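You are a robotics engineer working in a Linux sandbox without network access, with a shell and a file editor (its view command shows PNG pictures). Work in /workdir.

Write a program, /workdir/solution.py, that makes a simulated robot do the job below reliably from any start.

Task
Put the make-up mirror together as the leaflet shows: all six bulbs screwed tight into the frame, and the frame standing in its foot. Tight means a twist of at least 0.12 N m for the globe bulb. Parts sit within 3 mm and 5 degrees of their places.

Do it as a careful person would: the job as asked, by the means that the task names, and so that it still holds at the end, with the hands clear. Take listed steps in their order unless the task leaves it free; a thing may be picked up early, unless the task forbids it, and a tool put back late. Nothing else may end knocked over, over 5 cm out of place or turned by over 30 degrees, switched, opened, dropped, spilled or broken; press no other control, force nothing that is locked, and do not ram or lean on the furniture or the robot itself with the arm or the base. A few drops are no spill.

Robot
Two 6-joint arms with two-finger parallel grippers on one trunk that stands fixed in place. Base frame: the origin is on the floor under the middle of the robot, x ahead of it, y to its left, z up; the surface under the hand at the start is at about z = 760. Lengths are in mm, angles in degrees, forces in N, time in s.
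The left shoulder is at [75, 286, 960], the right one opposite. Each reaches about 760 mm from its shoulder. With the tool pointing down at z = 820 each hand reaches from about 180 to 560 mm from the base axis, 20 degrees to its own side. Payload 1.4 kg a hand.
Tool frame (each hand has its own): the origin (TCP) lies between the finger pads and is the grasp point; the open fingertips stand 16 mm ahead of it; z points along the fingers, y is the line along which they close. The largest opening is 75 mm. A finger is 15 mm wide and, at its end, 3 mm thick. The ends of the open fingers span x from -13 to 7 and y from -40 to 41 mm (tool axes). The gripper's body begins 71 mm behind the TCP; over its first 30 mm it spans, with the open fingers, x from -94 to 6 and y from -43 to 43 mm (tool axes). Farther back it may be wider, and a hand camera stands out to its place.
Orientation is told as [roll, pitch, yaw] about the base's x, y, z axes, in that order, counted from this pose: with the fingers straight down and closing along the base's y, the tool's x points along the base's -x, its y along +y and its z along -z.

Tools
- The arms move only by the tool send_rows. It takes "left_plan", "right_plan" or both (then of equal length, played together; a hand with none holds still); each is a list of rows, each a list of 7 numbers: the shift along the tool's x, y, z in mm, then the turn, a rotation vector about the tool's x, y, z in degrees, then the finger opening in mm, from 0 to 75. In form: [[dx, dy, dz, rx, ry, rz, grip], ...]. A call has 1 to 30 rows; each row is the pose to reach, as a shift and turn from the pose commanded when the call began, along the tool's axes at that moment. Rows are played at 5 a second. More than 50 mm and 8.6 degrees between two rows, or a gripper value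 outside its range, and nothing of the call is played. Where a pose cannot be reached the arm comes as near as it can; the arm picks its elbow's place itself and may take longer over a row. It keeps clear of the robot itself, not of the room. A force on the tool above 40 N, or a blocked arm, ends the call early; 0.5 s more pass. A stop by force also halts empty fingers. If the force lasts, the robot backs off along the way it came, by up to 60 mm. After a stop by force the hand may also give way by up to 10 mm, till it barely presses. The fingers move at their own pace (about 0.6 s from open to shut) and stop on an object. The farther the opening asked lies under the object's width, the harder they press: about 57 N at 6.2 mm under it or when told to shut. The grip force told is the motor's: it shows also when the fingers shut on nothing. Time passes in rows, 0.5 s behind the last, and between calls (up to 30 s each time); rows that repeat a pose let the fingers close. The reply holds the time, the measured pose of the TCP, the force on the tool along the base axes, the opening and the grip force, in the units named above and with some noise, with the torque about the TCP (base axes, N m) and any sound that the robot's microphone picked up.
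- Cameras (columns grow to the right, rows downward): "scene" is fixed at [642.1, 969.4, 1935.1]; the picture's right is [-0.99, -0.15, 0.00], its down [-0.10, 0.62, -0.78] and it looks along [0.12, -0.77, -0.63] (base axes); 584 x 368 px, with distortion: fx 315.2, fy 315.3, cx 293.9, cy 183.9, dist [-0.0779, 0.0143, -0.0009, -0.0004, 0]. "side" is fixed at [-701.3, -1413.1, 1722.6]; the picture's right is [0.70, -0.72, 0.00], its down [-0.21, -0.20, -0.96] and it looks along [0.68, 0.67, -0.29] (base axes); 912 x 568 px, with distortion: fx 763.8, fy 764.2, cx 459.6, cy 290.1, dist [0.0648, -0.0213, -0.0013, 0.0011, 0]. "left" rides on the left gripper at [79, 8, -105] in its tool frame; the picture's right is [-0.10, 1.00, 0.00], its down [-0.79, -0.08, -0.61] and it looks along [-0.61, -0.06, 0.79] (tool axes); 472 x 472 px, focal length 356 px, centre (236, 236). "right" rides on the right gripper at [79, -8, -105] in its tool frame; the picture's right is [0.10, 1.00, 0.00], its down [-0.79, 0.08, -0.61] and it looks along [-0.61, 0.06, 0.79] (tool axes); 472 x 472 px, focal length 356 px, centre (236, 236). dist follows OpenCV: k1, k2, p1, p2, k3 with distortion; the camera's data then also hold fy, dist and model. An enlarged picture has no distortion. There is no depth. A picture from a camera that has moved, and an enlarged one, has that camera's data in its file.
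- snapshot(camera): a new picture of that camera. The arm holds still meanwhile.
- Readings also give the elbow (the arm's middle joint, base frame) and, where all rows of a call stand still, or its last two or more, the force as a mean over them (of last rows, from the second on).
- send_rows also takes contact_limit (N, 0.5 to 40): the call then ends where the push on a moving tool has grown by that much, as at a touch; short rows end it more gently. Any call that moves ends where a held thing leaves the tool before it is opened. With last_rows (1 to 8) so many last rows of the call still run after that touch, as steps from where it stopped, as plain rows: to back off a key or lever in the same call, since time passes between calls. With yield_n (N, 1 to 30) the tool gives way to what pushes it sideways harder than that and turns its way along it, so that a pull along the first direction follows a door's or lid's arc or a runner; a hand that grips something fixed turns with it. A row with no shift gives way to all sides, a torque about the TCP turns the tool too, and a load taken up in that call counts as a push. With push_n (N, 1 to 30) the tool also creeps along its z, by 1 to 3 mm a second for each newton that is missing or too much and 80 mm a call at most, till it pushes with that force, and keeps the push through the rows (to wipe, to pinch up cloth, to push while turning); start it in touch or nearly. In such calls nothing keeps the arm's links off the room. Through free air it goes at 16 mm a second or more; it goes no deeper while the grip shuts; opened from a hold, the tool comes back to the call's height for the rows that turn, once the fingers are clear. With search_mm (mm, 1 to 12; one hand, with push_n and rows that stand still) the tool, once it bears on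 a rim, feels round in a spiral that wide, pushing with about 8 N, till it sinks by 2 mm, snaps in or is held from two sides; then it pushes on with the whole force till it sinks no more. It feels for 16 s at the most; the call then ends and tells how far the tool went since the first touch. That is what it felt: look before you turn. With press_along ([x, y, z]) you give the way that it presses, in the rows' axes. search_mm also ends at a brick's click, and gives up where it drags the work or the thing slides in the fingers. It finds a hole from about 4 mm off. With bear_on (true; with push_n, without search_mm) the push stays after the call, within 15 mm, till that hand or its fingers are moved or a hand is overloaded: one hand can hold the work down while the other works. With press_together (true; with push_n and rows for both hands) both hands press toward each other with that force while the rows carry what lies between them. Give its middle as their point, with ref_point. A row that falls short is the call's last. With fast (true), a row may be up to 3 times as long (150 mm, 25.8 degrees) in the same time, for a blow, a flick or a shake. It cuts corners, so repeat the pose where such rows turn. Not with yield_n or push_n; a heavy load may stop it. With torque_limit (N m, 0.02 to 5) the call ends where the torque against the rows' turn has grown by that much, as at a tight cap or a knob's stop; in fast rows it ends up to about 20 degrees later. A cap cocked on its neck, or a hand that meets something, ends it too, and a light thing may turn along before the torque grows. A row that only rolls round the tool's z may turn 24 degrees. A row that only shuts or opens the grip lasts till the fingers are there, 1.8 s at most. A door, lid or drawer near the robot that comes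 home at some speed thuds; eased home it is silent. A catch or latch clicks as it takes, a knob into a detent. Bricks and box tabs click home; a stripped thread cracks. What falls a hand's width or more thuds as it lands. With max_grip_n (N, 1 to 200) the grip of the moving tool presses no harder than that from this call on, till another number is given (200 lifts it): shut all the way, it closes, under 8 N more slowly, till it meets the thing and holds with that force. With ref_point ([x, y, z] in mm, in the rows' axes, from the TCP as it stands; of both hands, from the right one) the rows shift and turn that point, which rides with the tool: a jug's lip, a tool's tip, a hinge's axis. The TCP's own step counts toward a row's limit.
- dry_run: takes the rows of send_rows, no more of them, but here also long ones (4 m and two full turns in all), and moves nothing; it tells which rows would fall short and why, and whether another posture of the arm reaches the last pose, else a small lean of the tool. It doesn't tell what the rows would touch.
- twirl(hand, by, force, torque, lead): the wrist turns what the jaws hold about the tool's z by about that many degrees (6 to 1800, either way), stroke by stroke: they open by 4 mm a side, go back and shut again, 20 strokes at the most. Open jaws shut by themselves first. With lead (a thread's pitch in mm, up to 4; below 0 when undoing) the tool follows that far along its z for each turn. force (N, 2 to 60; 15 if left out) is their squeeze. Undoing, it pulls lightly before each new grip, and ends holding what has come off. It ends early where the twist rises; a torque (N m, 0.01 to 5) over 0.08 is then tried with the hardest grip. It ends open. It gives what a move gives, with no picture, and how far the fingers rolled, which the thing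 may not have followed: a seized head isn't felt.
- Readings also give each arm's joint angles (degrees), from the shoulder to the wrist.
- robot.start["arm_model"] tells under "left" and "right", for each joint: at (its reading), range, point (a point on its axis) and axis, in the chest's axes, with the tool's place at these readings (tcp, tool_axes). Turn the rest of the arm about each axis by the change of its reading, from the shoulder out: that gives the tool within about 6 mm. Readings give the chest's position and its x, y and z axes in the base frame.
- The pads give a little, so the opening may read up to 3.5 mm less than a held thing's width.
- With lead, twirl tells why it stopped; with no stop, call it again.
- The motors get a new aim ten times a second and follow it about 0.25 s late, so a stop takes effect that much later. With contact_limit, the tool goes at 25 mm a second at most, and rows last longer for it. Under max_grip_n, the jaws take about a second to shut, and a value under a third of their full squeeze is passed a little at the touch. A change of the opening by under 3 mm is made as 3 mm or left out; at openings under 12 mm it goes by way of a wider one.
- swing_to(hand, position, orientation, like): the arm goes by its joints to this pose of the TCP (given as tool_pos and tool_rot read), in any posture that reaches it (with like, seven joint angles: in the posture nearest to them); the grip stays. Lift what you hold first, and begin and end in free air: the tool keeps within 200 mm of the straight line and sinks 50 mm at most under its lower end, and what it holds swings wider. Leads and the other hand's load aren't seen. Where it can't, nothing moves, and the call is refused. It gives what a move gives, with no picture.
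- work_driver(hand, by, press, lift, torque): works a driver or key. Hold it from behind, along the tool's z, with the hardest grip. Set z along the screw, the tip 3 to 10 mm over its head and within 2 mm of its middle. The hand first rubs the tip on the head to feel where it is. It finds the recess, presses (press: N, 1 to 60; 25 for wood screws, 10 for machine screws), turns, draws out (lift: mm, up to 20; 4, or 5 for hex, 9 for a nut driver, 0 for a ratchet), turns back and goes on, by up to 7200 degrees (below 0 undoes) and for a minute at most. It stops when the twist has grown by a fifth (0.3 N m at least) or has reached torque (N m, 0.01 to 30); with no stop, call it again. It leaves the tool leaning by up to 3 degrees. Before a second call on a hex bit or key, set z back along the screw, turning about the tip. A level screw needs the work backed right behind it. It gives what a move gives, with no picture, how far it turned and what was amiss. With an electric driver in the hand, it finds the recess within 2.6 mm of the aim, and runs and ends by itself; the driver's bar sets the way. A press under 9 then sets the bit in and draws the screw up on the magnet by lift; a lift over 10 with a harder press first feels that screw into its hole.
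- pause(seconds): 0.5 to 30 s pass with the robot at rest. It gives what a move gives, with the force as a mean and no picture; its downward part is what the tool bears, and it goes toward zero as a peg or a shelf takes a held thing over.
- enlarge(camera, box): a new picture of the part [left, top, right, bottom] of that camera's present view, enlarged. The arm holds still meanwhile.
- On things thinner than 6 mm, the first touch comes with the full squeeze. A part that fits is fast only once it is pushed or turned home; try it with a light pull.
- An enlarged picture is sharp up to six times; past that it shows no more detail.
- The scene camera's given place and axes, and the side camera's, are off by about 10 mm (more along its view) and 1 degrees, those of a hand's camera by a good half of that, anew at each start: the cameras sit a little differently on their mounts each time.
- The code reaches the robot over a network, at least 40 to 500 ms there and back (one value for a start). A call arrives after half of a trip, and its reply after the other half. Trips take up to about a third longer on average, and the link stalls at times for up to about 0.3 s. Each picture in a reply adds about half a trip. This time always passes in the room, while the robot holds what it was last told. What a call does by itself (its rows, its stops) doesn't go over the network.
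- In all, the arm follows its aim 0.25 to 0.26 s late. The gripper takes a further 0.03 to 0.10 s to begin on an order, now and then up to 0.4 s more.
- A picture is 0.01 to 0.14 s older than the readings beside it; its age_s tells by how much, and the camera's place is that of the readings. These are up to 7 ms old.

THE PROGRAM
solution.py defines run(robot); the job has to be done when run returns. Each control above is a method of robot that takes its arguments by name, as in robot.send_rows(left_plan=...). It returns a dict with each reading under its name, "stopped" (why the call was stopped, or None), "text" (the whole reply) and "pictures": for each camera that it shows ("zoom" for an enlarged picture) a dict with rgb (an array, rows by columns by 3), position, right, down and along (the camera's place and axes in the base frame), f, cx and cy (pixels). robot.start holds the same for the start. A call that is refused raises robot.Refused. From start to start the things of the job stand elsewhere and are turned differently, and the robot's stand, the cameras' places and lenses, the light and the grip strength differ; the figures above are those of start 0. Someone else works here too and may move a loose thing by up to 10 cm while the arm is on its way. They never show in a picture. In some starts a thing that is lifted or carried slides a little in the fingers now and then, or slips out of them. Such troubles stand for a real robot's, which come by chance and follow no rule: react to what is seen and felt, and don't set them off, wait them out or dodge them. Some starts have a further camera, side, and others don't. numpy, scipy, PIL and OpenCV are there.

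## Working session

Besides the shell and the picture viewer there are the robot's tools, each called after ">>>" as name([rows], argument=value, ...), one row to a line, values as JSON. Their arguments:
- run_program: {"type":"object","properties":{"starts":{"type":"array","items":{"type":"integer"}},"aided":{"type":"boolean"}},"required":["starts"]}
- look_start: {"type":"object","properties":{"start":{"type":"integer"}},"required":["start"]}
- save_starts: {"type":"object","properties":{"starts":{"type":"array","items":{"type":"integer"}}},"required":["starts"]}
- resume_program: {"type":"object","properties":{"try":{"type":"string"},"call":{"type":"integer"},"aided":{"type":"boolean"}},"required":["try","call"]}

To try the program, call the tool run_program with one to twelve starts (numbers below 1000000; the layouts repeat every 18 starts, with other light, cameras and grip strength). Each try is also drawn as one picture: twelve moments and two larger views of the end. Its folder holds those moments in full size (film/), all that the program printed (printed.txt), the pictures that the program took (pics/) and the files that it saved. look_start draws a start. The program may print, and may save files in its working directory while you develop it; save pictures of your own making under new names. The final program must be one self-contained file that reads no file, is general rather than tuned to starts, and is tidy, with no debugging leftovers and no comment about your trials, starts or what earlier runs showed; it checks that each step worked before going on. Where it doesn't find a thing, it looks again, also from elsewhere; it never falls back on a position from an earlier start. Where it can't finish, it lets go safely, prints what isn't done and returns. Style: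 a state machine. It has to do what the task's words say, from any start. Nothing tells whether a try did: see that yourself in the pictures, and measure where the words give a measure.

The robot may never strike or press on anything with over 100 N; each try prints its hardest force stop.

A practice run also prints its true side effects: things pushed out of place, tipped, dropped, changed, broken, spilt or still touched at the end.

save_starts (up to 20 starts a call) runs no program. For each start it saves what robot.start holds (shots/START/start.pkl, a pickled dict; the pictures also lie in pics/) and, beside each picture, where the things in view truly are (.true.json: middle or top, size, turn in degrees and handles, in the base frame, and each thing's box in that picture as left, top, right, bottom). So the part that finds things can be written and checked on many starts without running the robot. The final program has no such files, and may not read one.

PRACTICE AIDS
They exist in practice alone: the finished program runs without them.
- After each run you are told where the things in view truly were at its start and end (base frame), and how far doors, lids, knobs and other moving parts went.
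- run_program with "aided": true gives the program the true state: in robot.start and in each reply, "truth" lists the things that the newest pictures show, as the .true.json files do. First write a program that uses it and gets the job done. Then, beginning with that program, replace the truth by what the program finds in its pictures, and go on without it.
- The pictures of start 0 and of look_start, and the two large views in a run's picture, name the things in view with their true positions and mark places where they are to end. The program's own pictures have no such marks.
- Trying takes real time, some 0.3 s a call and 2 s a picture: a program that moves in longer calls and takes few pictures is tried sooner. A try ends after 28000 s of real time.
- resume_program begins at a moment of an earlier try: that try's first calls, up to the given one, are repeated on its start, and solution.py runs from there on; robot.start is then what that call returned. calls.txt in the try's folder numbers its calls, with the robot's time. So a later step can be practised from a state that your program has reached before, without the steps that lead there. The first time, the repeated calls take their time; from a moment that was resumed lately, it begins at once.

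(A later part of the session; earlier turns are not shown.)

```bash
cd /workdir/dev && cat bench.py; cat lg.sh; cat dbg.py | head -n 70
```

```text
# ---------------------------------------------------------------- looking at the table

LYING = np.column_stack([-Z, X, -Y])          # the frame on its back, its tongue to the left
STANDING = pose(p=(0, 0, 157.5))              # the frame in the foot's axes
TRAY_TOP = 18.0
RESTING = {'tray': pose(p=(0, 0, BOARD_Z)), 'foot': pose(p=(0, 0, BOARD_Z)), 'frame': pose(LYING, (0, 0, 812))}
ON_THE_BOARD = [0.2, 0.2, 10, 60, 60, 0.5]    # how far a thing's turn and shift are open when it lies flat
ANYHOW = [8, 8, 10, 60, 60, 15]
WOBBLE = [1, 1, 0.7, 2, 2, 0.7]
BODY = [Box(pose(), (-300, -475, 0), (192, 475, 834)),                # what the robot keeps its own hands out of
        Balls(np.array([[60, y, z, 70.0] for y in (-300, 300) for z in (860, 910, 960)]))]
SCAN = [(-80, 330), (60, 330), (60, 150), (-80, 150), (-80, -30), (60, -30),
        (-80, 480), (60, 480), (190, 350), (-80, -200), (60, -200), (-80, -400), (60, -400)]


class Bench:
    """What is known of the things on the table, and the ways of looking at them."""

    def __init__(self, robot):
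        self.link, self.world = Link(robot), World()
        self.left, self.right = Arm(self.link, self.world, 'left'), Arm(self.link, self.world, 'right')
        self.loose = []          # poses of the bulbs that lie about
        self.fitted = set()      # the sockets that hold a bulb
        self.standing = False    # whether the frame stands in its foot
        self.outlooks = cycle([(0, -72), (0, -80), (-35, -62), (35, -62)])

    def other(self, arm):
        return self.right if arm is self.left else self.left

    def mark(self, name):
        return self.world.mark(name)

    def model(self, name):
        return PLATE if name == 'frame' and self.standing else MODELS[name]

    def furniture(self):
        if 'tray' not in self.world.nominal:
            return [*BODY, Box(pose(), (150, -2000, 0), (2000, 2000, 840)), Box(pose(), (490, -2000, 0), (2000, 2000, 1030))]
        board = self.board
        return [*BODY, Box(board, (-175, -2000, -700), (2000, 2000, TABLE_Z - BOARD_Z)),
                Box(board, (-125, -400, -9), (125, 400, 0)),
                Box(board, (-95, -370, 0), (95, -150, 35)),                                  # the frame's rests
                Box(board @ pose(rot(Y, 17), (128, 0, -9)), (0, -212, 0), (250, 212, 285)),  # the leaflet
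                Box(self.mark('tray'), (-64, -95, 0), (64, 95, TRAY_TOP))]

    @property
    def board(self):
        return self.mark('tray') @ pose(p=(0, -230, 0))

    def mirror(self, F=None, fitted=None):
        """The foot and, unless a hand holds it, the frame with its bulbs; or with the frame at F."""
        solids = []
        if 'foot' in self.world.nominal:
            solids.append(Box(self.mark('foot'), (-45, -70, 0), (45, 70, FOOT_HEIGHT)))
        if F is None and 'frame' in self.world.nominal and self.right.holds != 'frame':
            F = self.mark('frame')
        if F is not None:
            collars = np.array([[*socket + 7 * X, 13] for socket in SOCKETS])
            solids += [Box(F, (FACE_X, -90, -105), (8, 90, 105)), Box(F, (-6, -25, TONGUE_END), (6, 25, 0)),
                       Balls(placed(F, np.vstack([collars, fitted_balls(self.fitted if fitted is None else fitted)])))]
        return solids

    def strays(self, but=None):
        return [Balls(placed(B, BULB_BALLS)) for B in self.loose if B is not but]

    def solids(self, arm):
        """All that the arm has to keep clear of."""
        other = self.other(arm)
        return self.furniture() + self.mirror() + self.strays() + [Balls(other.balls(other.q), ARM_GAP)]

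    def travel(self, arm, T, **options):
        arm.travel(T, self.solids(arm), **options)

    def park(self, arm):
        """Takes the arm up and out to its own side."""
        T = pose(tilted(0, 25), (330, 390 if arm is self.left else -390, 1030))
        if np.linalg.norm(arm.tool[:3, 3] - T[:3, 3]) > 40:
            self.travel(arm, T)

    def viewpoint(self, arm, target, distance, azimuth, elevation, shunned=(), blockers=(), aside=19.5):
        """A free tool pose from which the camera sees the target along about this line of sight, or None."""
        solids = self.solids(arm) + list(shunned)
        for T in arm.viewpoints(target, azimuth, elevation, distance, aside):
            sight = np.column_stack([np.linspace(target, apply(T, CAMERA_PLACE), 30)[3:], np.full(27, 5.0)])
            if arm.room(T, solids) > CLEARANCE + 5 and all(blocker.gap(sight) > 0 for blocker in blockers):
                return T
        return None

    def look_at(self, arm, target, *sight, **options):
        """Turns the arm's camera on the target and takes a picture."""
        T = self.viewpoint(arm, target, *sight, **options)
        if T is None:
            raise Trouble(f'the {arm.hand} camera gets no view of {target.round()}')
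        self.travel(arm, T)
        return arm.view()

    def covered(self, arm, view, name):
        """The view with all that may cover a landmark marked in it."""
        balls = [placed(B, BULB_BALLS) for B in self.loose]
        for each in (self.left, self.right):
            if each is not arm:
                balls.append(placed(each.tool, hand_balls(round(each.opening))))
            if each.holds != name:
                balls.append(placed(each.tool, each.load))
        if 'frame' in self.world.nominal and self.right.holds != 'frame':
            balls.append(placed(self.mark('frame'), fitted_balls(self.fitted)))
            if name != 'frame':
                balls.append(placed(self.mark('frame'), FRAME_BALLS))
        return view.behind(placed(inv(arm.camera), np.vstack(balls)))

    def match(self, arm, view, name, T=None, pixels=45, degrees=8, fewest=35):
        """The fit of a landmark that the view shows close to its known pose, or to T; else None."""
        C = inv(arm.camera) @ (self.mark(name) if T is None else T)
        view, model = self.covered(arm, view, name), self.model(name)
        P, uv, _ = image_edges(view, model, C)
        if (view.shows(uv) & (P[:, 2] > 20)).sum() < 1.4 * fewest:
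            return None
        fit = locate(view, model, C, pixels, degrees)
        return fit if fit.share > 0.42 and fit.count > fewest else None

    def confirm(self, arm, view, name, **options):
        """Takes in the view of a landmark that may have shifted a little; returns the fit."""
        fit = self.match(arm, view, name, **options)
        self.world.loosen(name, WOBBLE if name == 'frame' else [0, 0, 0.5, 1.5, 1.5, 0])
        if not fit or self.world.observe(arm.hand, arm.q, arm.eye, name, fit, 8) > 8:
            raise Trouble(f'the {name} is not where it was')
        return fit

    def glance(self, arm, view):
        """Takes in the tray and the foot, where the view happens to show them."""
        for name in ('tray', 'foot'):
            fit = self.match(arm, view, name, pixels=15)
            if fit and fit.share > 0.6:
                self.world.observe(arm.hand, arm.q, arm.eye, name, fit, 5)

    def discover(self, arm, name, places, resting=None):
        """Looks at these places in turn till a landmark shows that rests in its usual way, or in this one."""
        model = self.model(name)
        for place in places:
            T = shifted(RESTING[name] if resting is None else resting, (*place[:2], 0))
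            view = self.look_at(arm, T[:3, 3], 430, 0.4 * arm.azimuth_to(T[:3, 3]), -62 if resting is None else -30)
            C = inv(arm.camera) @ spot(view, arm.camera, model, T, 220, range(-36, 37, 6))
            fit = locate(view, model, C, pixels=12)
            if fit.share > 0.5 and fit.count > 0.3 * len(model.front):
                if name not in self.world.nominal or self.world.observe(arm.hand, arm.q, arm.eye, name, fit, 6) > 6:
                    seen = arm.camera @ fit.C
                    turn = rot(Z, rotvec(seen[:3, :3] @ T[:3, :3].T)[2])
                    self.world.place(name, pose(turn @ T[:3, :3], (*seen[:2, 3], T[2, 3])),
                                     ANYHOW if name == 'frame' else ON_THE_BOARD)
                    self.world.observe(arm.hand, arm.q, arm.eye, name, fit, 9)
                return
        raise Trouble(f'the {name} is not to be seen')

    def globe(self, arm, near, across, view=None):
        """The place of the globe that the arm's camera shows near this point."""
        view, expected = view or arm.view(), apply(inv(arm.camera), near)
        for B in self.loose:
            if np.linalg.norm(B[:3, 3] - near) > 25 and apply(inv(arm.camera), B[:3, 3])[2] < expected[2]:
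                view = view.behind(placed(inv(arm.camera) @ B, BULB_BALLS))
        for search in ((across, 8, 0.5), (3, 3, 0.33)):      # a faint outline counts only close to its place
            middle = find_globe(view, expected, *search)
            if middle is not None:
                return apply(arm.camera, middle)
        raise Trouble('the bulb is not where it should be')

    def possible_axes(self, middle):
        """The ways in which a bulb with its globe here can point without reaching into the furniture."""
        solids = self.furniture() + self.mirror()
        axes = [axis for axis in ALL_AXES if min(solid.gap(np.array([[*middle + 29 * axis, 6]])) for solid in solids) > -4]
        if (abs(apply(inv(self.mark('tray')), middle)[:2]) < (50, 80)).all():
            return [axis for axis in axes if axis[2] > -0.4] + [-Z]
        return axes or ALL_AXES

    def inspect(self, arm, near):
        """The pose of the bulb that lies near this point, seen from above and from its side; or None."""
        views, joints_at, middles = [], [], []
        azimuth, elevation, across = 0.6 * arm.azimuth_to(near), -80, 22
        for _ in range(2):
            others = [Balls(placed(B, BULB_BALLS)) for B in self.loose if np.linalg.norm(B[:3, 3] - near) > 25]
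            T = self.viewpoint(arm, near, 215, azimuth, elevation, blockers=self.mirror() + others)
            if T is None:
                return None
            self.travel(arm, T)
            view = arm.view()
            self.glance(arm, view)
            middle = find_globe(view, apply(inv(arm.camera), near), across, 18)
            if middle is None:
                return None
            views, joints_at, middles = [*views, view], [*joints_at, arm.q], [*middles, middle]
            cameras = [self.world.tool(arm.hand, q) @ inv(arm.eye) for q in joints_at]
            near = crossing(cameras, middles)
            sights = [(v, shifted(c, near - apply(c, m))) for v, c, m in zip(views, cameras, middles)]
            B = find_stem(sights, near, self.possible_axes(near))
            aside = (bearing(B[:3, 2])[0] - azimuth) % 180 - 90
            azimuth, elevation, across = azimuth + np.clip(aside, -55, 55), -42, 14
        return B

    def may_hold_bulb(self, points):
        """Whether each of these points lies over the open table, off the frame and the known bulbs."""
        x, y, _ = apply(inv(self.board), points).T
        allowed = (x > -185) & (x < np.where(abs(y) < 225, 125, 260)) & (abs(y) < 600)
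        allowed &= (abs(apply(inv(self.mark('frame')), points)) > (45, 100, 115)).any(1)
        for B in self.loose:
            allowed &= np.linalg.norm(points[:, :2] - B[:2, 3], axis=1) > 22
        return allowed

    def scan(self):
        """Looks over the table, from another side each time, till all the loose bulbs are known."""
        self.loose = []
        turn, elevation = next(self.outlooks)
        for x, y in SCAN:
            if len(self.loose) + len(self.fitted) >= len(SOCKETS):
                return
            arm, target = self.left if y > -100 else self.right, apply(self.board, (x, y, GLOBE))
            self.park(self.other(arm))
            T = self.viewpoint(arm, target, 310, 0.4 * arm.azimuth_to(target) + turn, elevation)
            if T is None:
                continue
            self.travel(arm, T)
            view = arm.view()
            self.glance(arm, view)
            for near in spot_globes(self.covered(arm, view, 'tray'), arm.camera, BOARD_Z + 21, self.may_hold_bulb):
                B = self.inspect(arm, near) if self.may_hold_bulb(near[None])[0] else None
                if B is not None and all(np.linalg.norm(B[:3, 3] - known[:3, 3]) > 20 for known in self.loose):
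                    self.loose.append(B)
#!/bin/bash
# lg.sh RUN_START from to : condensed log between calls
d=$(ls -d /workdir/runs/$(printf %03d ${1%_*})_start${1#*_}); awk -v a=${2:-0} -v b=${3:-99999} '/ call [0-9]+ t/{c=$3} c>=a&&c<=b' $d/dbg.txt | grep -v '  hardest press of base, trunk or arm so far: [0-9]* N$\|  obs \|stops so far: [0-9]*, the hardest at [0-9]* N$' | sed 's/ hold \[[^]]*\]//' | cut -c1-${4:-170} | awk '/depth/{printf "%s ",$3; next} {print}'


# ======== debugging layer (not part of the final program)
import pickle, time
np.set_printoptions(precision=2,suppress=True,linewidth=200)
LOG=[]
import builtins
_DBG=open('dbg.txt','w'); _TAIL=[]
def print(*a,**k):
    s=' '.join(map(str,a)); _DBG.write(s+'\n'); _DBG.flush()
    if not s.startswith(' ') and ' call ' not in s: builtins.print(s[:150])
_call=Link.call
def _logcall(s,name,**kw):
    r=_call(s,name,**kw)
    e={k:v for k,v in s.now.items() if k not in('pictures','arm_model')}; e.update(call=name,kw=kw); LOG.append(e)
    extra=[l for l in r['text'].split('\n') if not l.startswith(('time_s','left_','right_','chest','left joints','right joints','truth','head pan','stops so far'))]
    if r['stopped'] or (extra and name not in('snapshot','enlarge')): print('  #',len(LOG),name,'STOP' if r['stopped'] else '',' | '.join(extra)[:300])
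    return r
Link.call=_logcall
CAMS={}
_view=Arm.view
def _logview(a):
    v=_view(a); CAMS[len(LOG)]=dict(hand=a.hand,camera=a.camera,eye=a.eye,opening=a.opening,q=a.q); return v
Arm.view=_logview
_observe=World.observe
def _logobs(w,hand,q,eye,name,fit,gate=6.0):
    before=difference(w.tool(hand,q)@inv(eye)@fit.C,w.mark(name))
    d=_observe(w,hand,q,eye,name,fit,gate)
    if VERBOSE or d>4: print(f'  obs #{len(LOG)} {hand} {name} share {fit.share:.2f} n {fit.count} d {d:.1f}{" REJECTED" if d>=gate else ""} off',before,'res',difference(w.tool(hand,q)@inv(eye)@fit.C,w.mark(name))[3:])
    return d
World.observe=_logobs
VERBOSE=False
def show(a,tag='',T=None):
    print(f"{tag} #{len(LOG)} t={a.link.now['time_s']} {a.hand}",a.tool[:3,3],'' if T is None else difference(a.tool,T),'lag',a.aim-a.q,'F',a.reading('ft_force'),'M',a.reading('moment'),'open',a.opening,a.reading('grasp_force'))
def truth(b,tag='',key='pink'):
    print(tag,[(t['name'][-5:],t['centre'],t['yaw'],t['tilt']) for t in b.link.now.get('truth',[]) if key in t['name'] or ('bulb' in t['name'] and t['centre'][2]>830)])
def _plain(o): return {k:v for k,v in vars(o).items() if not isinstance(v,(Link,World,Arm,Bench)) and not callable(v)}
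def keep(b,tag,**k):
    d=dict(bench=_plain(b),world=_plain(b.world),left=_plain(b.left),right=_plain(b.right),**k)
    pickle.dump(d,open(f'state_{tag}.pkl','wb')); print('KEEP',tag,'call',len(LOG)+globals().get('BASE',0))
def restore(b,d):
    for k,o in(('bench',b),('world',b.world),('left',b.left),('right',b.right)): vars(o).update(d[k])
def dump():
    pickle.dump(LOG,open('log.pkl','wb')); pickle.dump(CAMS,open('cams.pkl','wb'))
```

```bash
cd /workdir/dev && cat dbg2.py; ./lg.sh 56_43 | grep -n -i -B6 -A10 "fetch: the bulb" | head -n 60; echo; ./lg.sh 56_43 | tail -n 45
```

```text
# ---- debugging of the job
def _wrap(cls,name,after=None):
    f=getattr(cls,name)
    def g(s,*a,**k):
        r=f(s,*a,**k)
        if after: after(s,r,*a,**k)
        return r
    g.__name__=name; setattr(cls,name,g)
def _b(j,B): return '(%d,%d,%d %d/%d)'%(*apply(inv(j.board),B[:3,3]).round(),*bearing(B[:3,2]).round())
def _p(*a): print(' ',f'#{len(LOG)}',*a)
_wrap(Job,'scan',lambda j,r:_p('scan',*[_b(j,B) for B in j.loose]))
_wrap(Job,'look_again',lambda j,r,arm,B:_p(arm.hand,'again',_b(j,B),_b(j,r)))
_wrap(Job,'pick',lambda j,r,arm,B,T:_p('picked',arm.held[:3,3],'meant',apply(inv(T),B[:3,3]),'open',arm.opening,'z',T[:3,2],'axis',arm.held[:3,2]))
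_wrap(Job,'put_down',lambda j,r,arm,pl,T:_p('put',_b(j,pl),'tilt %d'%np.degrees(np.arccos(-T[2,2]))))
_wrap(Job,'check_frame_hold',lambda j,r:_p('frame hold',difference(COLLAR_GRASP@j.right.held@COLLAR,COLLAR),j.right.opening))
_wrap(Job,'see_tongue',lambda j,r,f:_p('tongue',difference(r@TONGUE_CORNER,pose(None,(5.4,-25,32))),'F',j.right.reading('ft_force')))
_wrap(Job,'check_standing',lambda j,r:_p('standing',difference(j.mark('frame'),j.mark('foot')@STANDING)))
_wrap(Job,'watch',lambda j,r,k,h:_p('watch',k,bearing(j.on_axis(k,20)-j.right.camera[:3,3]),round(np.linalg.norm(j.on_axis(k,20)-j.right.camera[:3,3])),j.stroke_range(k,h)))
_wrap(Job,'roll_shift',lambda j,r,k,a,b:_p('shift',r))
_wrap(Job,'see_bulb',lambda j,r,k,with_axis=0:_p('bulb',r[:3,3]-SOCKETS[k],'tip',(apply(r,34*Z)-SOCKETS[k])[1:],'hold',j.left.held[:3,3],'slant %.1f side %.1f'%(np.degrees(np.arctan2(-j.left.held[0,2],j.left.held[2,2])),np.degrees(j.left.held[1,2]))))
_wrap(Job,'line_up',lambda j,r,k,roll,with_axis=0:_p('lined up, error',r))
def _stays(f):
    def g(j,k):
        m=j.match; fits=[]
        j.match=lambda *a,**kw:(fits.append(m(*a,**kw)),fits[-1])[1]
        try: r=f(j,k)
        finally: del j.match
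        _p('stays',r,SOCKETS[k]-apply(inv(fits[1].C)@j.left.eye,j.left.held[:3,3]),'frame came',(j.on_axis(k,0)-apply(j.right.camera@fits[0].C,SOCKETS[k]))[0].round(1)); return r
    return g
Job.stays_in=_stays(Job.stays_in)
_wrap(Job,'depth',lambda j,r,k:_p('depth %.1f'%r))
_wrap(Job,'stroke',lambda j,r,rolls,p,grip:grip>8 and _p('stroke',rolls,grip,'rise %.2f'%(r-np.median(j.twists[j.socket][:7] or [0]))))
def _plainjob(j):
    d=_plain(j); d['arm']=j.arm and j.arm.hand; return d
def keepjob(j,state):
    n=len(LOG)+globals().get('BASE',0)
    pickle.dump(dict(bench=_plainjob(j),world=_plain(j.world),left=_plain(j.left),right=_plain(j.right),state=state,call=n),open(f'state_{n}.pkl','wb')); return n
def _state(name):
    f=getattr(Job,name)
    def g(j):
        if name!='choose': print(name,'call',keepjob(j,name),'t',j.link.now['time_s'],'cpu %d'%time.process_time())
        return f(j)
    g.__name__=name; setattr(Job,name,g)
for _n in('survey','choose','move_bulb','take_frame','stand_frame','fetch','start_bulb','try_bulb','screw','tighten','check','recover','give_up','undo'):
    if hasattr(Job,_n): _state(_n)
def run(robot):
    global BASE
    j=Job(robot); state='survey'
    if 'STATE' in globals() and robot.start['time_s']>1:
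        restore(j,STATE); j.arm=j.arm and getattr(j,j.arm); state=STATE['state']; BASE=STATE['call']; j.troubles=TROUBLES if 'TROUBLES' in globals() else 0
        if 'PATCH' in globals(): PATCH(j)
    try: j.run(getattr(j,state))
    except SystemExit: pass
    finally: keepjob(j,'recover'); dump()
41-  #243 tongue [  0.07   2.48  -0.43  -0.73   0.11 -10.54] F [-3.5, -4.2, -2.8]
42-  #245 tongue [  0.12   2.55  -0.38  -0.95   0.4  -10.45] F [-3.5, -4.2, -2.8]
43-  #249 tongue [ -0.54  -1.37   0.     0.32   1.05 -22.44] F [-3.9, -1.7, -1.0]
44-  #255 standing [ 0.16 -1.64  0.68 -5.37  0.41  0.69]
45-fetch call 255 t 513.0 cpu 104
46-  #259 left again (-38,166,33 -18/-14) (-36,166,33 -19/-14)
47:fetch: the bulb is not where it should be
48-recover call 268 t 535.2 cpu 107
49-recover: the bulb is not where it should be
50-recover call 273 t 540.4 cpu 108
51-recover: the bulb is not where it should be
52-recover call 278 t 545.4 cpu 109
53-recover: the bulb is not where it should be
54-recover call 283 t 550.5 cpu 110
55-recover: the bulb is not where it should be
56-recover call 288 t 555.4 cpu 111
57-recover: the bulb is not where it should be

recover call 313 t 581.5 cpu 116
  #327 left again (-35,165,33 -10/-16) (-35,166,33 -8/-15)
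  #327 put (-35,165,33 -10/-16) tilt 42
survey call 327 t 603.7 cpu 119
  #334 standing [ 0.02 -1.64  0.62 -5.44  0.28  0.58]
  #366 scan (34,229,33 -16/-15) (36,295,31 -14/-14) (-37,295,32 -10/-15) (-34,229,32 -40/-15) (-35,166,33 -8/-16) (35,166,33 -6/-16)
fetch call 366 t 687.3 cpu 134
  #370 left again (-37,295,32 -10/-15) (-34,294,32 -10/-16)
  #388 picked [-1.81  0.04  4.31] meant [-3. -0.  7.] open 32.0 z [ 0.61 -0.11 -0.79] axis [-0.59 -0.    0.81]
  #390 watch 1 [65.4  -5.48] 383 (-70, 15)
start_bulb call 391 t 730.3 cpu 138
  #395 shift [-0.1  -1.92  0.87]
  #399 bulb [-47.76  -0.09   0.71] tip [-1.74 -0.03] slant 33.7 side -1.9
  #404 bulb [-37.13   2.11   1.83] tip [2.2  0.45] slant 33.7 side -1.9
  #408 bulb [-38.79   0.05   2.36] tip [-0.05  0.79] slant 33.7 side -1.9
  #408 lined up, error [-1.92 -2.23  0.18]
  #412 bulb [-31.82  -2.32   0.15] tip [-2.85 -0.6 ] slant 33.7 side -1.9
  #416 bulb [-29.17  -0.12  -0.3 ] tip [-0.08 -0.2 ] slant 34.2 side -2.4
try_bulb call 417 t 759.2 cpu 140
  #420 stays True [31.08 -0.4   0.15] frame came 2.4
screw call 424 t 766.7 cpu 141
28.7 26.4 24.6 24.1 23.6 22.8   #525 stroke (-70, 15) 8.5 rise 0.02
tighten call 525 t 929.5 cpu 146
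  #534 stroke (-25, 15) 11 rise 0.23
fetch call 535 t 944.9 cpu 146
  #540 left again (-35,165,33 -8/-16) (-35,166,33 -8/-16)
  #559 picked [-0.74 -0.48  6.24] meant [-3. -0.  7.] open 31.2 z [ 0.67 -0.09 -0.74] axis [-0.53 -0.    0.85]
  #561 watch 3 [65.33 -5.78] 386 (-70, 15)
start_bulb call 562 t 994.0 cpu 150
  #566 shift [ 0.59 -1.07  1.61]
start_bulb: the bulb is not to be seen before its socket
recover call 570 t 1002.5 cpu 151
  #588 left again (-35,85,17 -40/-16) (-48,98,17 -41/-19)
  #588 put (-35,85,17 -40/-16) tilt 42
survey call 588 t 1038.6 cpu 155
  #595 standing [-0.08 -2.23  0.18 -6.51  0.63  1.06]
  #625 scan (37,295,33 -15/-16) (-34,230,33 -41/-14) (35,231,31 -17/-13) (-49,97,17 -41/-19) (35,164,32 -6/-15)
move_bulb call 625 t 1119.1 cpu 170
  #629 left again (-49,97,17 -41/-19) (-49,97,17 -41/-17)
  #639 picked [-1.92  0.02  7.99] meant [-2.  0.  7.] open 32.4 z [ 0.35 -0.35 -0.87] axis [-0.68  0.06  0.73]
  # 640 send_rows STOP stopped in row 7 (left hand): the held thing left the tool; the commanded pose is now the measured one
move_bulb: stopped in row 7 (left hand): the held thing left the tool; the commanded pose is now the measured one
give_up call 640 t 1151.3 cpu 174
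lay_bulbs_down: the bulb is not where it should be
Not done: 5 bulbs are not screwed tight, and the mirror is unchecked.
```

```bash
cd /workdir/dev && ./lg.sh 56_41 0 99999 130 | grep -v "^ *stroke\|^  " | head -n 110
```

```text
survey call 0 t 0.0 cpu 0
move_bulb call 48 t 100.4 cpu 32
move_bulb call 85 t 182.5 cpu 52
move_bulb call 111 t 244.3 cpu 67
move_bulb call 137 t 297.4 cpu 82
move_bulb call 164 t 358.1 cpu 94
move_bulb call 190 t 408.4 cpu 103
take_frame call 224 t 467.2 cpu 110
stand_frame call 245 t 504.6 cpu 111
fetch call 276 t 546.9 cpu 114
start_bulb call 294 t 582.3 cpu 117
try_bulb call 340 t 631.0 cpu 122
start_bulb call 347 t 637.3 cpu 123
try_bulb call 391 t 690.2 cpu 126
screw call 398 t 697.3 cpu 127
28.5 26.5 24.6 24.0 23.3 22.6   #502 stroke (-80, 5) 8.5 rise 0.12
tighten call 502 t 858.0 cpu 132
fetch call 557 t 937.8 cpu 134
start_bulb call 583 t 981.0 cpu 137
try_bulb call 607 t 1008.6 cpu 140
screw call 614 t 1016.0 cpu 140
28.5 26.7 25.1 24.4 23.8 23.2 22.6   #728 stroke (-85, -5) 8.5 rise 0.21
tighten call 728 t 1187.7 cpu 146
fetch call 738 t 1202.5 cpu 146
start_bulb call 762 t 1243.5 cpu 150
try_bulb call 794 t 1279.0 cpu 153
screw call 801 t 1287.2 cpu 154
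28.9 27.2 25.5 23.8 23.3 22.7   #921 stroke (-85, -10) 8.5 rise 0.26
tighten call 921 t 1473.5 cpu 161
fetch call 931 t 1488.5 cpu 161
start_bulb call 950 t 1525.5 cpu 165
try_bulb call 973 t 1551.7 cpu 168
screw call 980 t 1559.2 cpu 169
28.7 26.8 24.8 24.2 23.5 22.9   #1084 stroke (-70, 15) 8.5 rise 0.26
tighten call 1084 t 1721.1 cpu 176
fetch call 1094 t 1736.0 cpu 176
start_bulb call 1113 t 1774.0 cpu 180
try_bulb call 1131 t 1794.7 cpu 183
screw call 1138 t 1802.3 cpu 183
28.7 26.6 24.8 24.1 23.5 22.8   #1242 stroke (-70, 15) 8.5 rise 0.13
tighten call 1242 t 1963.2 cpu 189
fetch call 1252 t 1977.9 cpu 190
fetch: a bulb is no longer where it lay
recover call 1255 t 1986.4 cpu 191
survey call 1259 t 1989.8 cpu 191
move_bulb call 1290 t 2047.9 cpu 203
move_bulb: a bulb is no longer where it lay
recover call 1294 t 2055.6 cpu 204
survey call 1298 t 2058.8 cpu 204
choose: there is no bulb that can be taken
recover call 1355 t 2166.9 cpu 220
survey call 1359 t 2170.5 cpu 220
choose: there is no bulb that can be taken
recover call 1396 t 2231.9 cpu 233
survey call 1400 t 2237.0 cpu 233
choose: there is no bulb that can be taken
recover call 1425 t 2283.8 cpu 242
survey call 1429 t 2288.4 cpu 242
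move_bulb call 1474 t 2373.1 cpu 259
choose: there is no bulb that can be taken
recover call 1478 t 2380.7 cpu 261
survey call 1482 t 2385.2 cpu 261
move_bulb call 1511 t 2445.8 cpu 275
move_bulb: a bulb is no longer where it lay
recover call 1515 t 2463.9 cpu 276
survey call 1519 t 2467.1 cpu 276
choose: there is no bulb that can be taken
recover call 1558 t 2535.0 cpu 291
survey call 1562 t 2540.3 cpu 291
move_bulb call 1603 t 2612.4 cpu 308
move_bulb: a bulb is no longer where it lay
recover call 1607 t 2622.1 cpu 309
survey call 1611 t 2625.5 cpu 309
move_bulb call 1658 t 2714.9 cpu 328
move_bulb: a bulb is no longer where it lay
recover call 1662 t 2723.6 cpu 329
survey call 1666 t 2726.8 cpu 329
choose: there is no bulb that can be taken
recover call 1719 t 2827.3 cpu 343
survey call 1723 t 2830.7 cpu 343
move_bulb call 1762 t 2895.2 cpu 359
move_bulb: a bulb is no longer where it lay
give_up call 1766 t 2904.1 cpu 360
Not done: 1 bulbs are not screwed tight, and the mirror is unchecked.
```

```bash
cd /workdir/dev && ./lg.sh 56_41 0 99999 200 | grep -i "scan\|again\|put" | tail -n 45; ls /workdir/runs/056_start43/pics | sed -n '60,100p' | tr '\n' ' '; cat shc.py
```

```text
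  #48 scan (-112,278,18 -98/-19) (-103,162,16 167/0) (85,206,14 -96/-23) (-49,399,18 -118/-19) (-56,84,17 156/0) (-59,-7,16 -126/-1)
  #52 left again (85,206,14 -96/-23) (85,207,13 -92/-23)
  #85 left again (-35,230,33 35/-16) (-35,231,34 11/-15)
  #85 put (-35,230,33 35/-16) tilt 21
  #89 left again (-103,162,16 167/0) (-103,163,16 167/0)
  #111 left again (35,295,33 -85/-16) (37,293,31 -86/-15)
  #111 put (35,295,33 -85/-16) tilt 15
  #115 left again (-49,399,18 -118/-19) (-48,399,18 -118/-19)
  #137 left again (35,230,33 -10/-16) (34,230,33 -10/-17)
  #137 put (35,230,33 -10/-16) tilt 3
  #141 left again (-57,84,17 156/0) (-57,83,17 157/-1)
  #164 left again (-35,165,33 65/-16) (-35,165,34 64/-18)
  #164 put (-35,165,33 65/-16) tilt 30
  #168 left again (-35,165,34 64/-18) (-34,166,32 65/-15)
  #190 left again (-35,165,33 -10/-16) (-36,165,33 -9/-15)
  #190 put (-35,165,33 -10/-16) tilt 0
  #194 left again (-60,-7,16 -126/-1) (-60,-7,17 -126/-1)
  #224 left again (-35,295,33 -10/-16) (-33,294,33 -13/-15)
  #224 put (-35,295,33 -10/-16) tilt 14
  #280 left again (-113,281,18 -98/-19) (-113,280,18 -98/-20)
  #562 left again (-35,234,33 11/-15) (-35,230,33 10/-15)
  #743 left again (-34,170,33 -9/-15) (-35,166,34 -10/-15)
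  #936 left again (-34,299,33 -13/-15) (-33,296,32 -16/-15)
  #1099 left again (35,235,33 -10/-17) (35,230,34 -12/-15)
  #1290 scan (230,260,8 169/-18)
  #1355 scan
  #1396 scan (228,252,8 168/-21)
  #1425 scan (228,255,7 168/-21)
  #1474 scan (228,252,9 169/-19)
  #1478 left again (228,252,9 169/-19) (229,256,8 169/-20)
  #1511 scan (227,258,7 168/-23)
  #1558 scan (227,252,8 168/-19)
  #1603 scan (227,252,9 168/-20)
  #1658 scan (229,253,9 169/-19)
  #1719 scan
  #1762 scan (228,252,9 168/-21)
069_left.png 071_left.json 071_left.png 075_left.json 075_left.png 077_left.json 077_left.png 079_left.json 079_left.png 089_left.json 089_left.png 092_left.json 092_left.png 095_left.json 095_left.png 097_left.json 097_left.png 100_left.json 100_left.png 102_left.json 102_left.png 108_left.json 108_left.png 110_left.json 110_left.png 112_left.json 112_left.png 122_left.json 122_left.png 125_left.json 125_left.png 127_left.json 127_left.png 130_left.json 130_left.png 132_left.json 132_left.png 134_left.json 134_left.png 138_left.json 138_left.png import sys
from lib import *
r=sys.argv[1]; P=pics(r); a,b=int(sys.argv[2]),int(sys.argv[3]); flt=sys.argv[6] if len(sys.argv)>6 else ''
ims=[]
for i in sorted(P):
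    if a<=i<=b and flt in P[i][0].split('/')[-1]:
        im=cv2.resize(cv2.imread(P[i][0])[::-1,::-1].copy(),(int(sys.argv[5]),)*2,interpolation=cv2.INTER_AREA); cv2.putText(im,f'#{i}',(3,16),0,0.6,(0,255,255),1); ims.append(im)
print(len(ims)); tile(ims,int(sys.argv[4]))
```

```bash
cd /workdir/dev && python3 shc.py 56_43 255 275 4 360
```

```text
8
```

View /workdir/tmp/a.png

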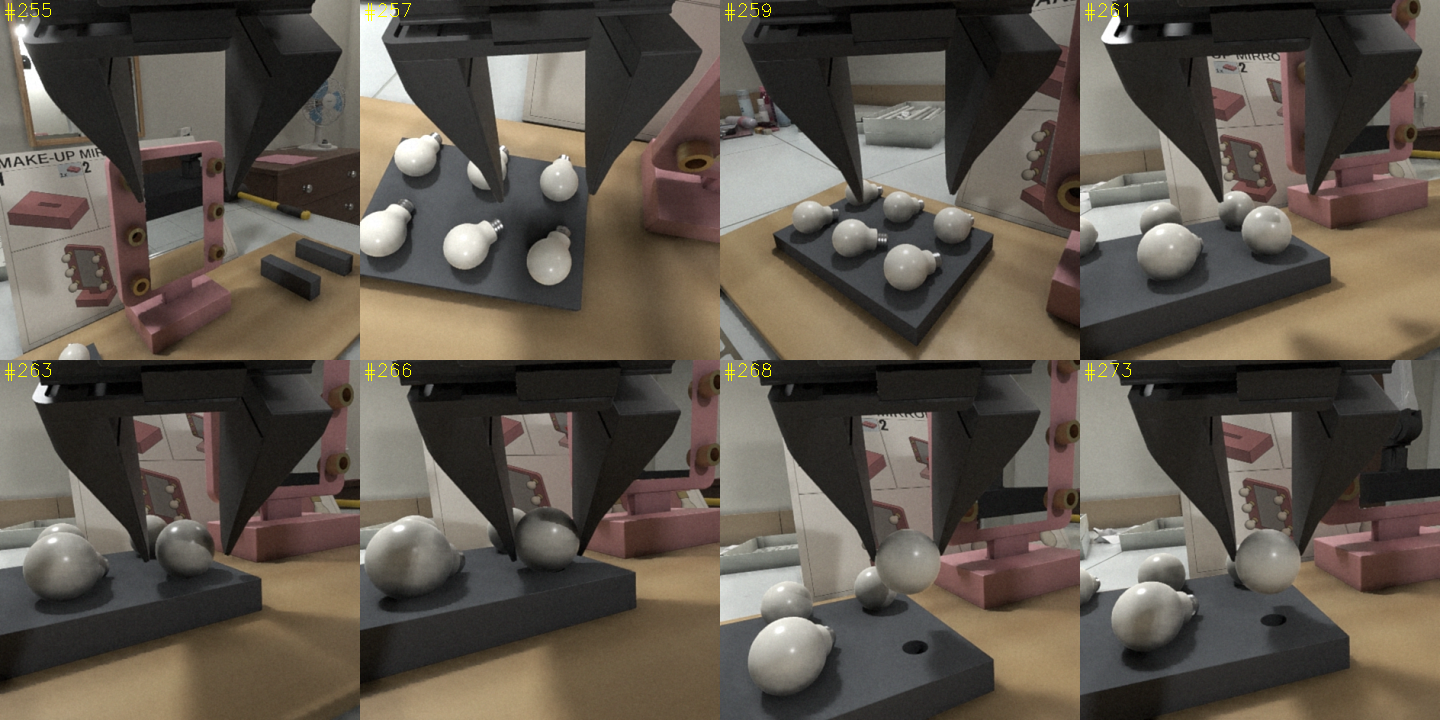

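```bash
cd /workdir/dev && cat bulb.py; cat lib.py
```

```text
# ---------------------------------------------------------------- bulbs

NECK, NECK_END, CAP, THREAD_END = 9.4, 22.0, 6.3, 31.0
THREAD = np.array([r * heading(a, 0) + s * Z for r, s in ((6.4, 24), (6.4, 27), (6.4, 30), (3, 34)) for a in range(0, 360, 45)])


def bulb_radius(s):
    """The bulb's radius at a distance s from the globe's middle toward the cap."""
    stem = np.interp(s, [0, NECK_END, NECK_END + 0.01, THREAD_END, CAP_END, CAP_END + 0.01],
                     [NECK, NECK, CAP, CAP, 2.5, 0], left=0)
    return np.maximum(np.sqrt(np.maximum(GLOBE ** 2 - s ** 2, 0)), stem)


def past_bulb(points, rays, along):
    """Which of the rays, followed so far from these points, stay outside a bulb."""
    probe = points[:, None] + rays[:, None] * along[:, None]
    return (np.hypot(probe[..., 0], probe[..., 1]) >= bulb_radius(probe[..., 2])).all(1)


def bulb_outline(eye):
    """The outline of a bulb, its z toward the cap, as it is seen from eye."""
    def ring(axis, count):
        u = unit(np.cross(axis, eye + [0.01, 0.02, 0] + 9 * np.roll(axis, 1)))
        a = np.arange(count)[:, None] * 2 * np.pi / count
        return np.cos(a) * u + np.sin(a) * np.cross(axis, u)

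    distance, across = np.linalg.norm(eye), max(np.hypot(*eye[:2]), 2 * NECK)
    toward, k = unit([*eye[:2] + 1e-6, 0]), GLOBE / np.linalg.norm(eye)
    n = ring(eye / distance, 48) * np.sqrt(1 - k * k) + k * eye / distance
    parts = [(GLOBE * n, n, np.cross(n, eye))]
    for radius, along in ((NECK, np.arange(15.5, 21, 1.0)), (CAP, np.arange(22.5, 31, 1.2))):
        for side in (1, -1):
            n = toward * radius / across + np.cross(Z, toward) * side * np.sqrt(1 - (radius / across) ** 2)
            parts.append((radius * n + np.outer(along, Z), np.tile(n, (len(along), 1)), np.tile(Z, (len(along), 1))))
    for radius, s, count in ((NECK, NECK_END, 28), (CAP, THREAD_END, 18)):
        n = ring(Z, count)
        parts.append((radius * n + s * Z, n + Z, np.cross(Z, n)))
    points, outward, tangents = (np.vstack(a) for a in zip(*parts))
    rays = (points - eye) / np.linalg.norm(points - eye, axis=1, keepdims=True)
    normals = np.cross(rays, tangents)
    normals *= (np.sign((normals * outward).sum(1)) / (np.linalg.norm(normals, axis=1) + 1e-9))[:, None]
    free = past_bulb(points + 0.5 * normals, rays, np.arange(-45, 45, 0.8))
    tangents = tangents / np.linalg.norm(tangents, axis=1, keepdims=True)
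    return Edges(points, points, normals, tangents, 'any', 1).only(free)


def bulb_pose(middle, axis):
    """A pose with its origin in the globe's middle, its z toward the cap and its y level."""
    side = unit(np.cross(Z, unit(axis)) + 1e-9 * Y)
    return pose(np.column_stack([np.cross(side, unit(axis)), side, unit(axis)]), middle)


def fit_bulb(sights, T, reaches=(8, 5, 3, 2), spread=(30, 30, 30, 30), expected=None):
    """Fits a bulb's pose to pairs of a picture and its camera's pose. spread is how far its axis
    (degrees) and its middle's x, y and z (mm) may lie from the expected ones."""
    expected = T if expected is None else expected
    prior = np.diag(1 / np.array([spread[0]] * 2 + list(spread), float) ** 2)
    for reach in reaches:
        rows, offsets, stem, visible = [], [], [], []
        for view, camera in sights:
            model = bulb_outline(apply(inv(T), camera[:3, 3]))
            C = inv(camera) @ T
            P, uv, n = image_edges(view, model, C)
            offset, found = find_edges(view, model, uv, n, reach)
            shown = view.shows(uv)
            g = (np.column_stack([n, -(n * P[:, :2]).sum(1) / P[:, 2]]) * view.f / P[:, 2:]) @ camera[:3, :3].T
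            lever = np.outer(model.front[:, 2] * (model.front[:, 2] > 15.2), T[:3, 2])
            rows.append(np.hstack([np.radians(np.cross(lever, g)), g])[found & shown])
            offsets.append(offset[found & shown])
            stem.append(lever.any(1)[found & shown])
            visible.append(lever.any(1)[shown])
        J, r, stem, visible = np.vstack(rows), *map(np.concatenate, (offsets, stem, visible))
        back = np.concatenate([np.degrees(np.cross(T[:3, 2], expected[:3, 2])), expected[:3, 3] - T[:3, 3]])
        x = np.zeros(6)
        for scale in (1, 0.6, 0.4, 0.3, 0.3):
            w = 1 / (1 + ((r - J @ x) / (scale * reach)) ** 2) ** 2
            x = np.linalg.solve(J.T @ (J * w[:, None]) + prior, J.T @ (w * r) + prior @ back)
        T = moved(T, x)
    good = abs(r - J @ x) < 1.0
    return T, (good & ~stem).sum() / max((~visible).sum(), 16), (good & stem).sum() / max(visible.sum(), 10)


def roundness(view, middles, count=32, beyond=0):
    """How well the outlines of globes at these places, in the camera's axes, meet edges; or the
    circles so many pixels beyond them."""
    distance = np.linalg.norm(middles, axis=1)[:, None, None]
    toward = middles[:, None] / distance
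    side = np.cross(toward, Y)
    side /= np.linalg.norm(side, axis=-1, keepdims=True)
    a = np.arange(count)[:, None] * 2 * np.pi / count
    radius = GLOBE / np.sqrt(1 - (GLOBE / distance) ** 2) + beyond * distance / view.f
    uv = view.project(middles[:, None] + radius * (np.cos(a) * side + np.sin(a) * np.cross(toward, side)))
    t = np.roll(uv, -1, 1) - np.roll(uv, 1, 1)
    n = t[..., ::-1] * [1, -1] / (np.linalg.norm(t, axis=-1, keepdims=True) + 1e-9)
    shown = view.shows(uv)
    return (view.edginess(uv, n) * shown).sum(1) / np.maximum(shown.sum(1), 0.6 * count)


def find_globe(view, near, across, deep, least=0.5):
    """The middle of the globe within so many mm of a point in the camera's axes, or None."""
    if near[2] < 60:
        return None
    axes = bulb_pose(near, near)[:3, :3]
    for half, count in ((across, int(across * view.f / near[2]) + 3), (near[2] / view.f * 2, 9)):
        s = np.linspace(-half, half, count)
        middles = near + np.stack(np.meshgrid(s, s, np.linspace(-deep, deep, 7)), -1).reshape(-1, 3) @ axes.T
        score = roundness(view, middles) - 0.7 * roundness(view, middles, beyond=5)     # shading is no outline
        near, deep = middles[score.argmax()], deep / 3
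    if roundness(view, near[None])[0] < least:
        return None
    return fit_bulb([(view, pose())], bulb_pose(near, near), (2, 2, 1.5), (0.1, 3, 3, 3))[0][:3, 3]


def find_bulb(view, C, along, across):
    """The globe's middle, in the camera's axes, of a bulb that is seen from its side within so many
    mm along and across the axis of the pose C; or None."""
    P, _, n = image_edges(view, bulb_outline(inv(C)[:3, 3]), C)
    steps = np.array(list(product(np.arange(-along, along, 0.4), np.arange(-across, across, 0.4))))
    shifts = steps @ [C[:3, 2], unit(np.cross(C[:3, 2], C[:3, 3]))]
    uv = view.project(P + shifts[:, None])
    shown = view.shows(uv)
    score = (view.edginess(uv, n) * shown).sum(1) / np.maximum(shown.sum(1), 0.6 * len(P))
    if score.max() < 0.3:
        return None
    return fit_bulb([(view, pose())], shifted(C, shifts[score.argmax()]), (3, 2, 2), (2, 1, 1, 1))[0][:3, 3]


def spot_globes(view, camera, height, allowed):
    """Places at about this height, where allowed, that look like white globes; the roundest first."""
    uv = np.stack(np.meshgrid(*[np.arange(8, n - 8, 2.0) for n in view.size]), -1).reshape(-1, 2)
    rays = view.ray(uv)
    reach = (height - camera[2, 3]) / np.minimum(rays @ camera[2, :3], -0.01)
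    middles = rays * reach[:, None]
    rgb = view.lookup(cv2.GaussianBlur(view.rgb, (0, 0), 4), uv)
    pale = (rgb.min(1) > 0.7 * rgb.max(1)) & (rgb.max(1) > 50)
    middles = middles[pale & view.shows(uv) & (reach < 520) & allowed(apply(camera, middles))]
    score = np.max([roundness(view, middles * k, 24) for k in (0.95, 1.0, 1.06)], 0) if len(middles) else np.zeros(0)
    places = []
    while score.max(initial=0) > 0.38:
        best = middles[score.argmax()]
        score[np.linalg.norm(middles - best, axis=1) < 20] = 0
        if find_globe(view, best, 3, 0.08 * np.linalg.norm(best)) is not None:
            places.append(apply(camera, best))
    return places


def crossing(cameras, middles):
    """The point that the cameras see at these places; their directions count more than the distances."""
    points = [apply(camera, middle) for camera, middle in zip(cameras, middles)]
    rays = [unit(point - camera[:3, 3]) for camera, point in zip(cameras, points)]
    weights = [np.eye(3) - 0.9 * np.outer(ray, ray) for ray in rays]
    return np.linalg.solve(sum(weights), sum(w @ point for w, point in zip(weights, points)))


def stem_score(sights, T, slack):
    """How well a bulb's outline meets edges, allowing its axis to be so many degrees off, and its
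    thread a place of much detail."""
    total = 0.0
    for view, camera in sights:
        C, eye = inv(camera) @ T, apply(inv(T), camera[:3, 3])
        outline = bulb_outline(eye)
        P, uv, n = image_edges(view, outline, C)
        reach = view.f / P[:, 2:] * (0.5 + np.radians(slack) * outline.front[:, 2:] * (outline.front[:, 2:] > 15))
        near = np.max([view.edginess(uv + k * reach * n, n) for k in (-1, -0.5, 0, 0.5, 1)], 0)
        total += ((near - 0.4) * view.shows(uv)).sum()
        uv = view.project(apply(C, THREAD[past_bulb(THREAD, unit(eye)[None], np.arange(1.5, 40))]))
        total += ((view.lookup(view.detail, uv) - 0.5) * view.shows(uv)).sum()
    return total


def find_stem(sights, middle, axes):
    """The pose of the bulb with its globe here and about one of these axes that fits the pictures best."""
    rough = sorted((bulb_pose(middle, axis) for axis in axes), key=lambda T: stem_score(sights, T, 4))[-6:]
    fits = [fit_bulb(sights, T, (5, 3, 2, 2), (6, 0.3, 0.3, 0.3))[0] for T in rough]
    return bulb_pose(middle, max(fits, key=lambda T: stem_score(sights, T, 0))[:3, 2])


def side_axis(view, camera, near):
    """The axis of a bulb near this pose that is seen from its side. Its lean toward the camera
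    shows less well, so half of that is taken from near."""
    sight, axis = unit(near[:3, 3] - camera[:3, 3]), near[:3, 2]
    starts = [moved(near, np.append(turn * sight, (0, 0, 0))) for turn in (0, -8, 8, -16, 16)]
    fits = [fit_bulb([(view, camera)], T, (12, 8, 5, 3, 2), (8, 1, 1, 1)) for T in starts]
    T, _, stem = max(fits, key=lambda fit: fit[2])
    normal = unit(np.cross(T[:3, 2], sight))
    return unit(T[:3, 2] + axis - normal * (normal @ axis)) if stem > 0.45 else axis


ALL_AXES = np.array([heading(azimuth, elevation) for elevation in (-38, -19, 0, 18, 36, 54, 72, 89)
                     for azimuth in np.arange(0, 360, 8 / np.cos(np.radians(elevation)))])
import json,glob,pickle,time,sys
for f in('kin','vis','bulb','space','world','arm','bench'): exec(open(f'/workdir/dev/{f}.py').read())
import os
if os.path.exists('/workdir/dev/job.py'): exec(open('/workdir/dev/plan.py').read()); exec(open('/workdir/dev/job.py').read())
np.set_printoptions(precision=2,suppress=True,linewidth=200)
def rundir(r):
    r=str(r); return glob.glob(f'/workdir/runs/{int(r.split("_")[0]):03d}_start{r.split("_")[1] if "_" in r else "*"}')[0]
def load(f):
    d=json.load(open(f[:-4]+'.json')); d['rgb']=cv2.imread(f)[:,:,::-1]; return View(d)
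def logof(r): return pickle.load(open(rundir(r)+'/log.pkl','rb'))
def pics(r):
    d=rundir(r); L=logof(r)
    f=sorted([x for x in glob.glob(d+'/pics/*.png') if '/000_' not in x],key=lambda x:int(x.split('/')[-1].split('_')[0]))
    S=[(i+1,e) for i,e in enumerate(L) if e['call'] in('snapshot','enlarge')]
    return {i:(x,e) for x,(i,e) in zip(f[-len(S):],S)}
def cams(r): return pickle.load(open(rundir(r)+'/cams.pkl','rb'))
def draw(v,M,C,k=2,im=None):
    if im is None: im=cv2.resize(v.rgb.astype(np.uint8)[:,:,::-1],None,fx=k,fy=k,interpolation=cv2.INTER_CUBIC)
    _,uv,n=image_edges(v,M,C); off,ok=find_edges(v,M,uv,n,2); ok&=abs(off)<1.2
    for p,o,s in zip(uv,ok,v.shows(uv)): cv2.circle(im,tuple(np.clip((p*k+(k-1)/2)*8,-1e5,1e5).astype(int)),10,(0,255,0) if o else (0,0,255) if s else (255,0,0),-1,cv2.LINE_AA,3)
    return im
def drawb(v,cam,T,k=2,im=None): return draw(v,bulb_outline(apply(inv(T),cam[:3,3])),inv(cam)@T,k,im)
from sheet import sheet
def tile(ims,cols,size=None,f='/workdir/tmp/a.png'):
    size=size or ims[0].shape[1]; ims=[cv2.resize(i,(size,size*i.shape[0]//i.shape[1]),interpolation=cv2.INTER_AREA) for i in ims]
    ims+=[ims[0]*0]*(-len(ims)%cols); cv2.imwrite(f,np.vstack([np.hstack(ims[i:i+cols]) for i in range(0,len(ims),cols)]))
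class FakeRobot:
    def __init__(s,e): s.start=e
def bench(r,tag='end',at=-1):
    b=Bench(FakeRobot(logof(r)[at])); d=pickle.load(open(rundir(r)+f'/state_{tag}.pkl','rb'))
    for k,o in(('bench',b),('world',b.world),('left',b.left),('right',b.right)): vars(o).update(d[k])
    b.saved=d; return b
def sight(r,i,P=None,C=None):
    P=P or pics(r); C=C or cams(r); c=C[max(k for k in C if k<=i)]; v=load(P[i][0])
    for side in (1,-1):
        finger=(FINGER+[0,c['opening']/2,0])*[1,side,1]; v.hide(apply(c['eye'],finger[:6])); v.hide(apply(c['eye'],finger[[0,3,4,5,6,7]]))
    v.hide(apply(c['eye'],[[x,y,z] for x in(-94,4) for y in(-42,42) for z in(-62,-90)]))
    return v,c['camera']
def job(r,tag,at=None):
    L=logof(r); b=Job(FakeRobot(L[-1] if at is None else L[at-1])); d=pickle.load(open(rundir(r)+f'/state_{tag}.pkl','rb'))
    for k,o in(('bench',b),('world',b.world),('left',b.left),('right',b.right)): vars(o).update(d[k])
    b.L=L; return b
def up(im): return im[::-1,::-1].copy()
class Done(BaseException): pass
class Replay:
    """Gives back the logged replies of a run."""
    class Refused(Exception): pass
    def __init__(s,r,at,stop=None):
        s.L,s.P,s.i,s.stop=logof(r),pics(r),at,stop; s.start=s.L[at-1]
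    def __getattr__(s,name):
        def f(**k):
            if s.i==s.stop or s.i>=len(s.L): raise Done()
            e=dict(s.L[s.i]); s.i+=1
            if e['call']!=name: print('replay differs at',s.i,name,e['call']); raise Done()
            if s.i in s.P:
                fn=s.P[s.i][0]; d=json.load(open(fn[:-4]+'.json')); d['rgb']=cv2.imread(fn)[:,:,::-1].copy()
                e['pictures']={'zoom' if name=='enlarge' else k['camera']:d}
            return e
        return f
def replay(r,at,stop=None):
    d=pickle.load(open(rundir(r)+f'/state_{at}.pkl','rb')); b=Job(Replay(r,at,stop))
    for k,o in(('bench',b),('world',b.world),('left',b.left),('right',b.right)): vars(o).update(d[k])
    b.arm=b.arm and getattr(b,b.arm); b.state=getattr(b,d['state']); return b
def caught(f):
    """Runs f; returns the locals of the frames at a Trouble, by function name."""
    try: f()
    except (Trouble,Done) as e:
        print('->',type(e).__name__,e); t=e.__traceback__; out={}
        while t: out[t.tb_frame.f_code.co_name]=t.tb_frame.f_locals; t=t.tb_next
        print(list(out)); return out
import warnings; warnings.simplefilter('ignore')
def replay(r,at,stop=None,base=0):
    d=pickle.load(open(rundir(r)+f'/state_{at}.pkl','rb')); b=Job(Replay(r,at-base,stop and stop-base))
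    for k,o in(('bench',b),('world',b.world),('left',b.left),('right',b.right)): vars(o).update(d[k])
    b.arm=b.arm and getattr(b,b.arm); b.state=getattr(b,d['state']); return b
def states(r,name):
    import re
    return [int(m) for m in re.findall(r'^'+name+r' call (\d+)',open(rundir(r)+'/dbg.txt').read(),re.M)]
```

```bash
cd /workdir/dev && python3 shc.py 56_41 1090 1100 3 360 left && cp ../tmp/a.png ../tmp/b.png && python3 shc.py 56_41 1245 1300 5 300 left
```

```text
2
19
```

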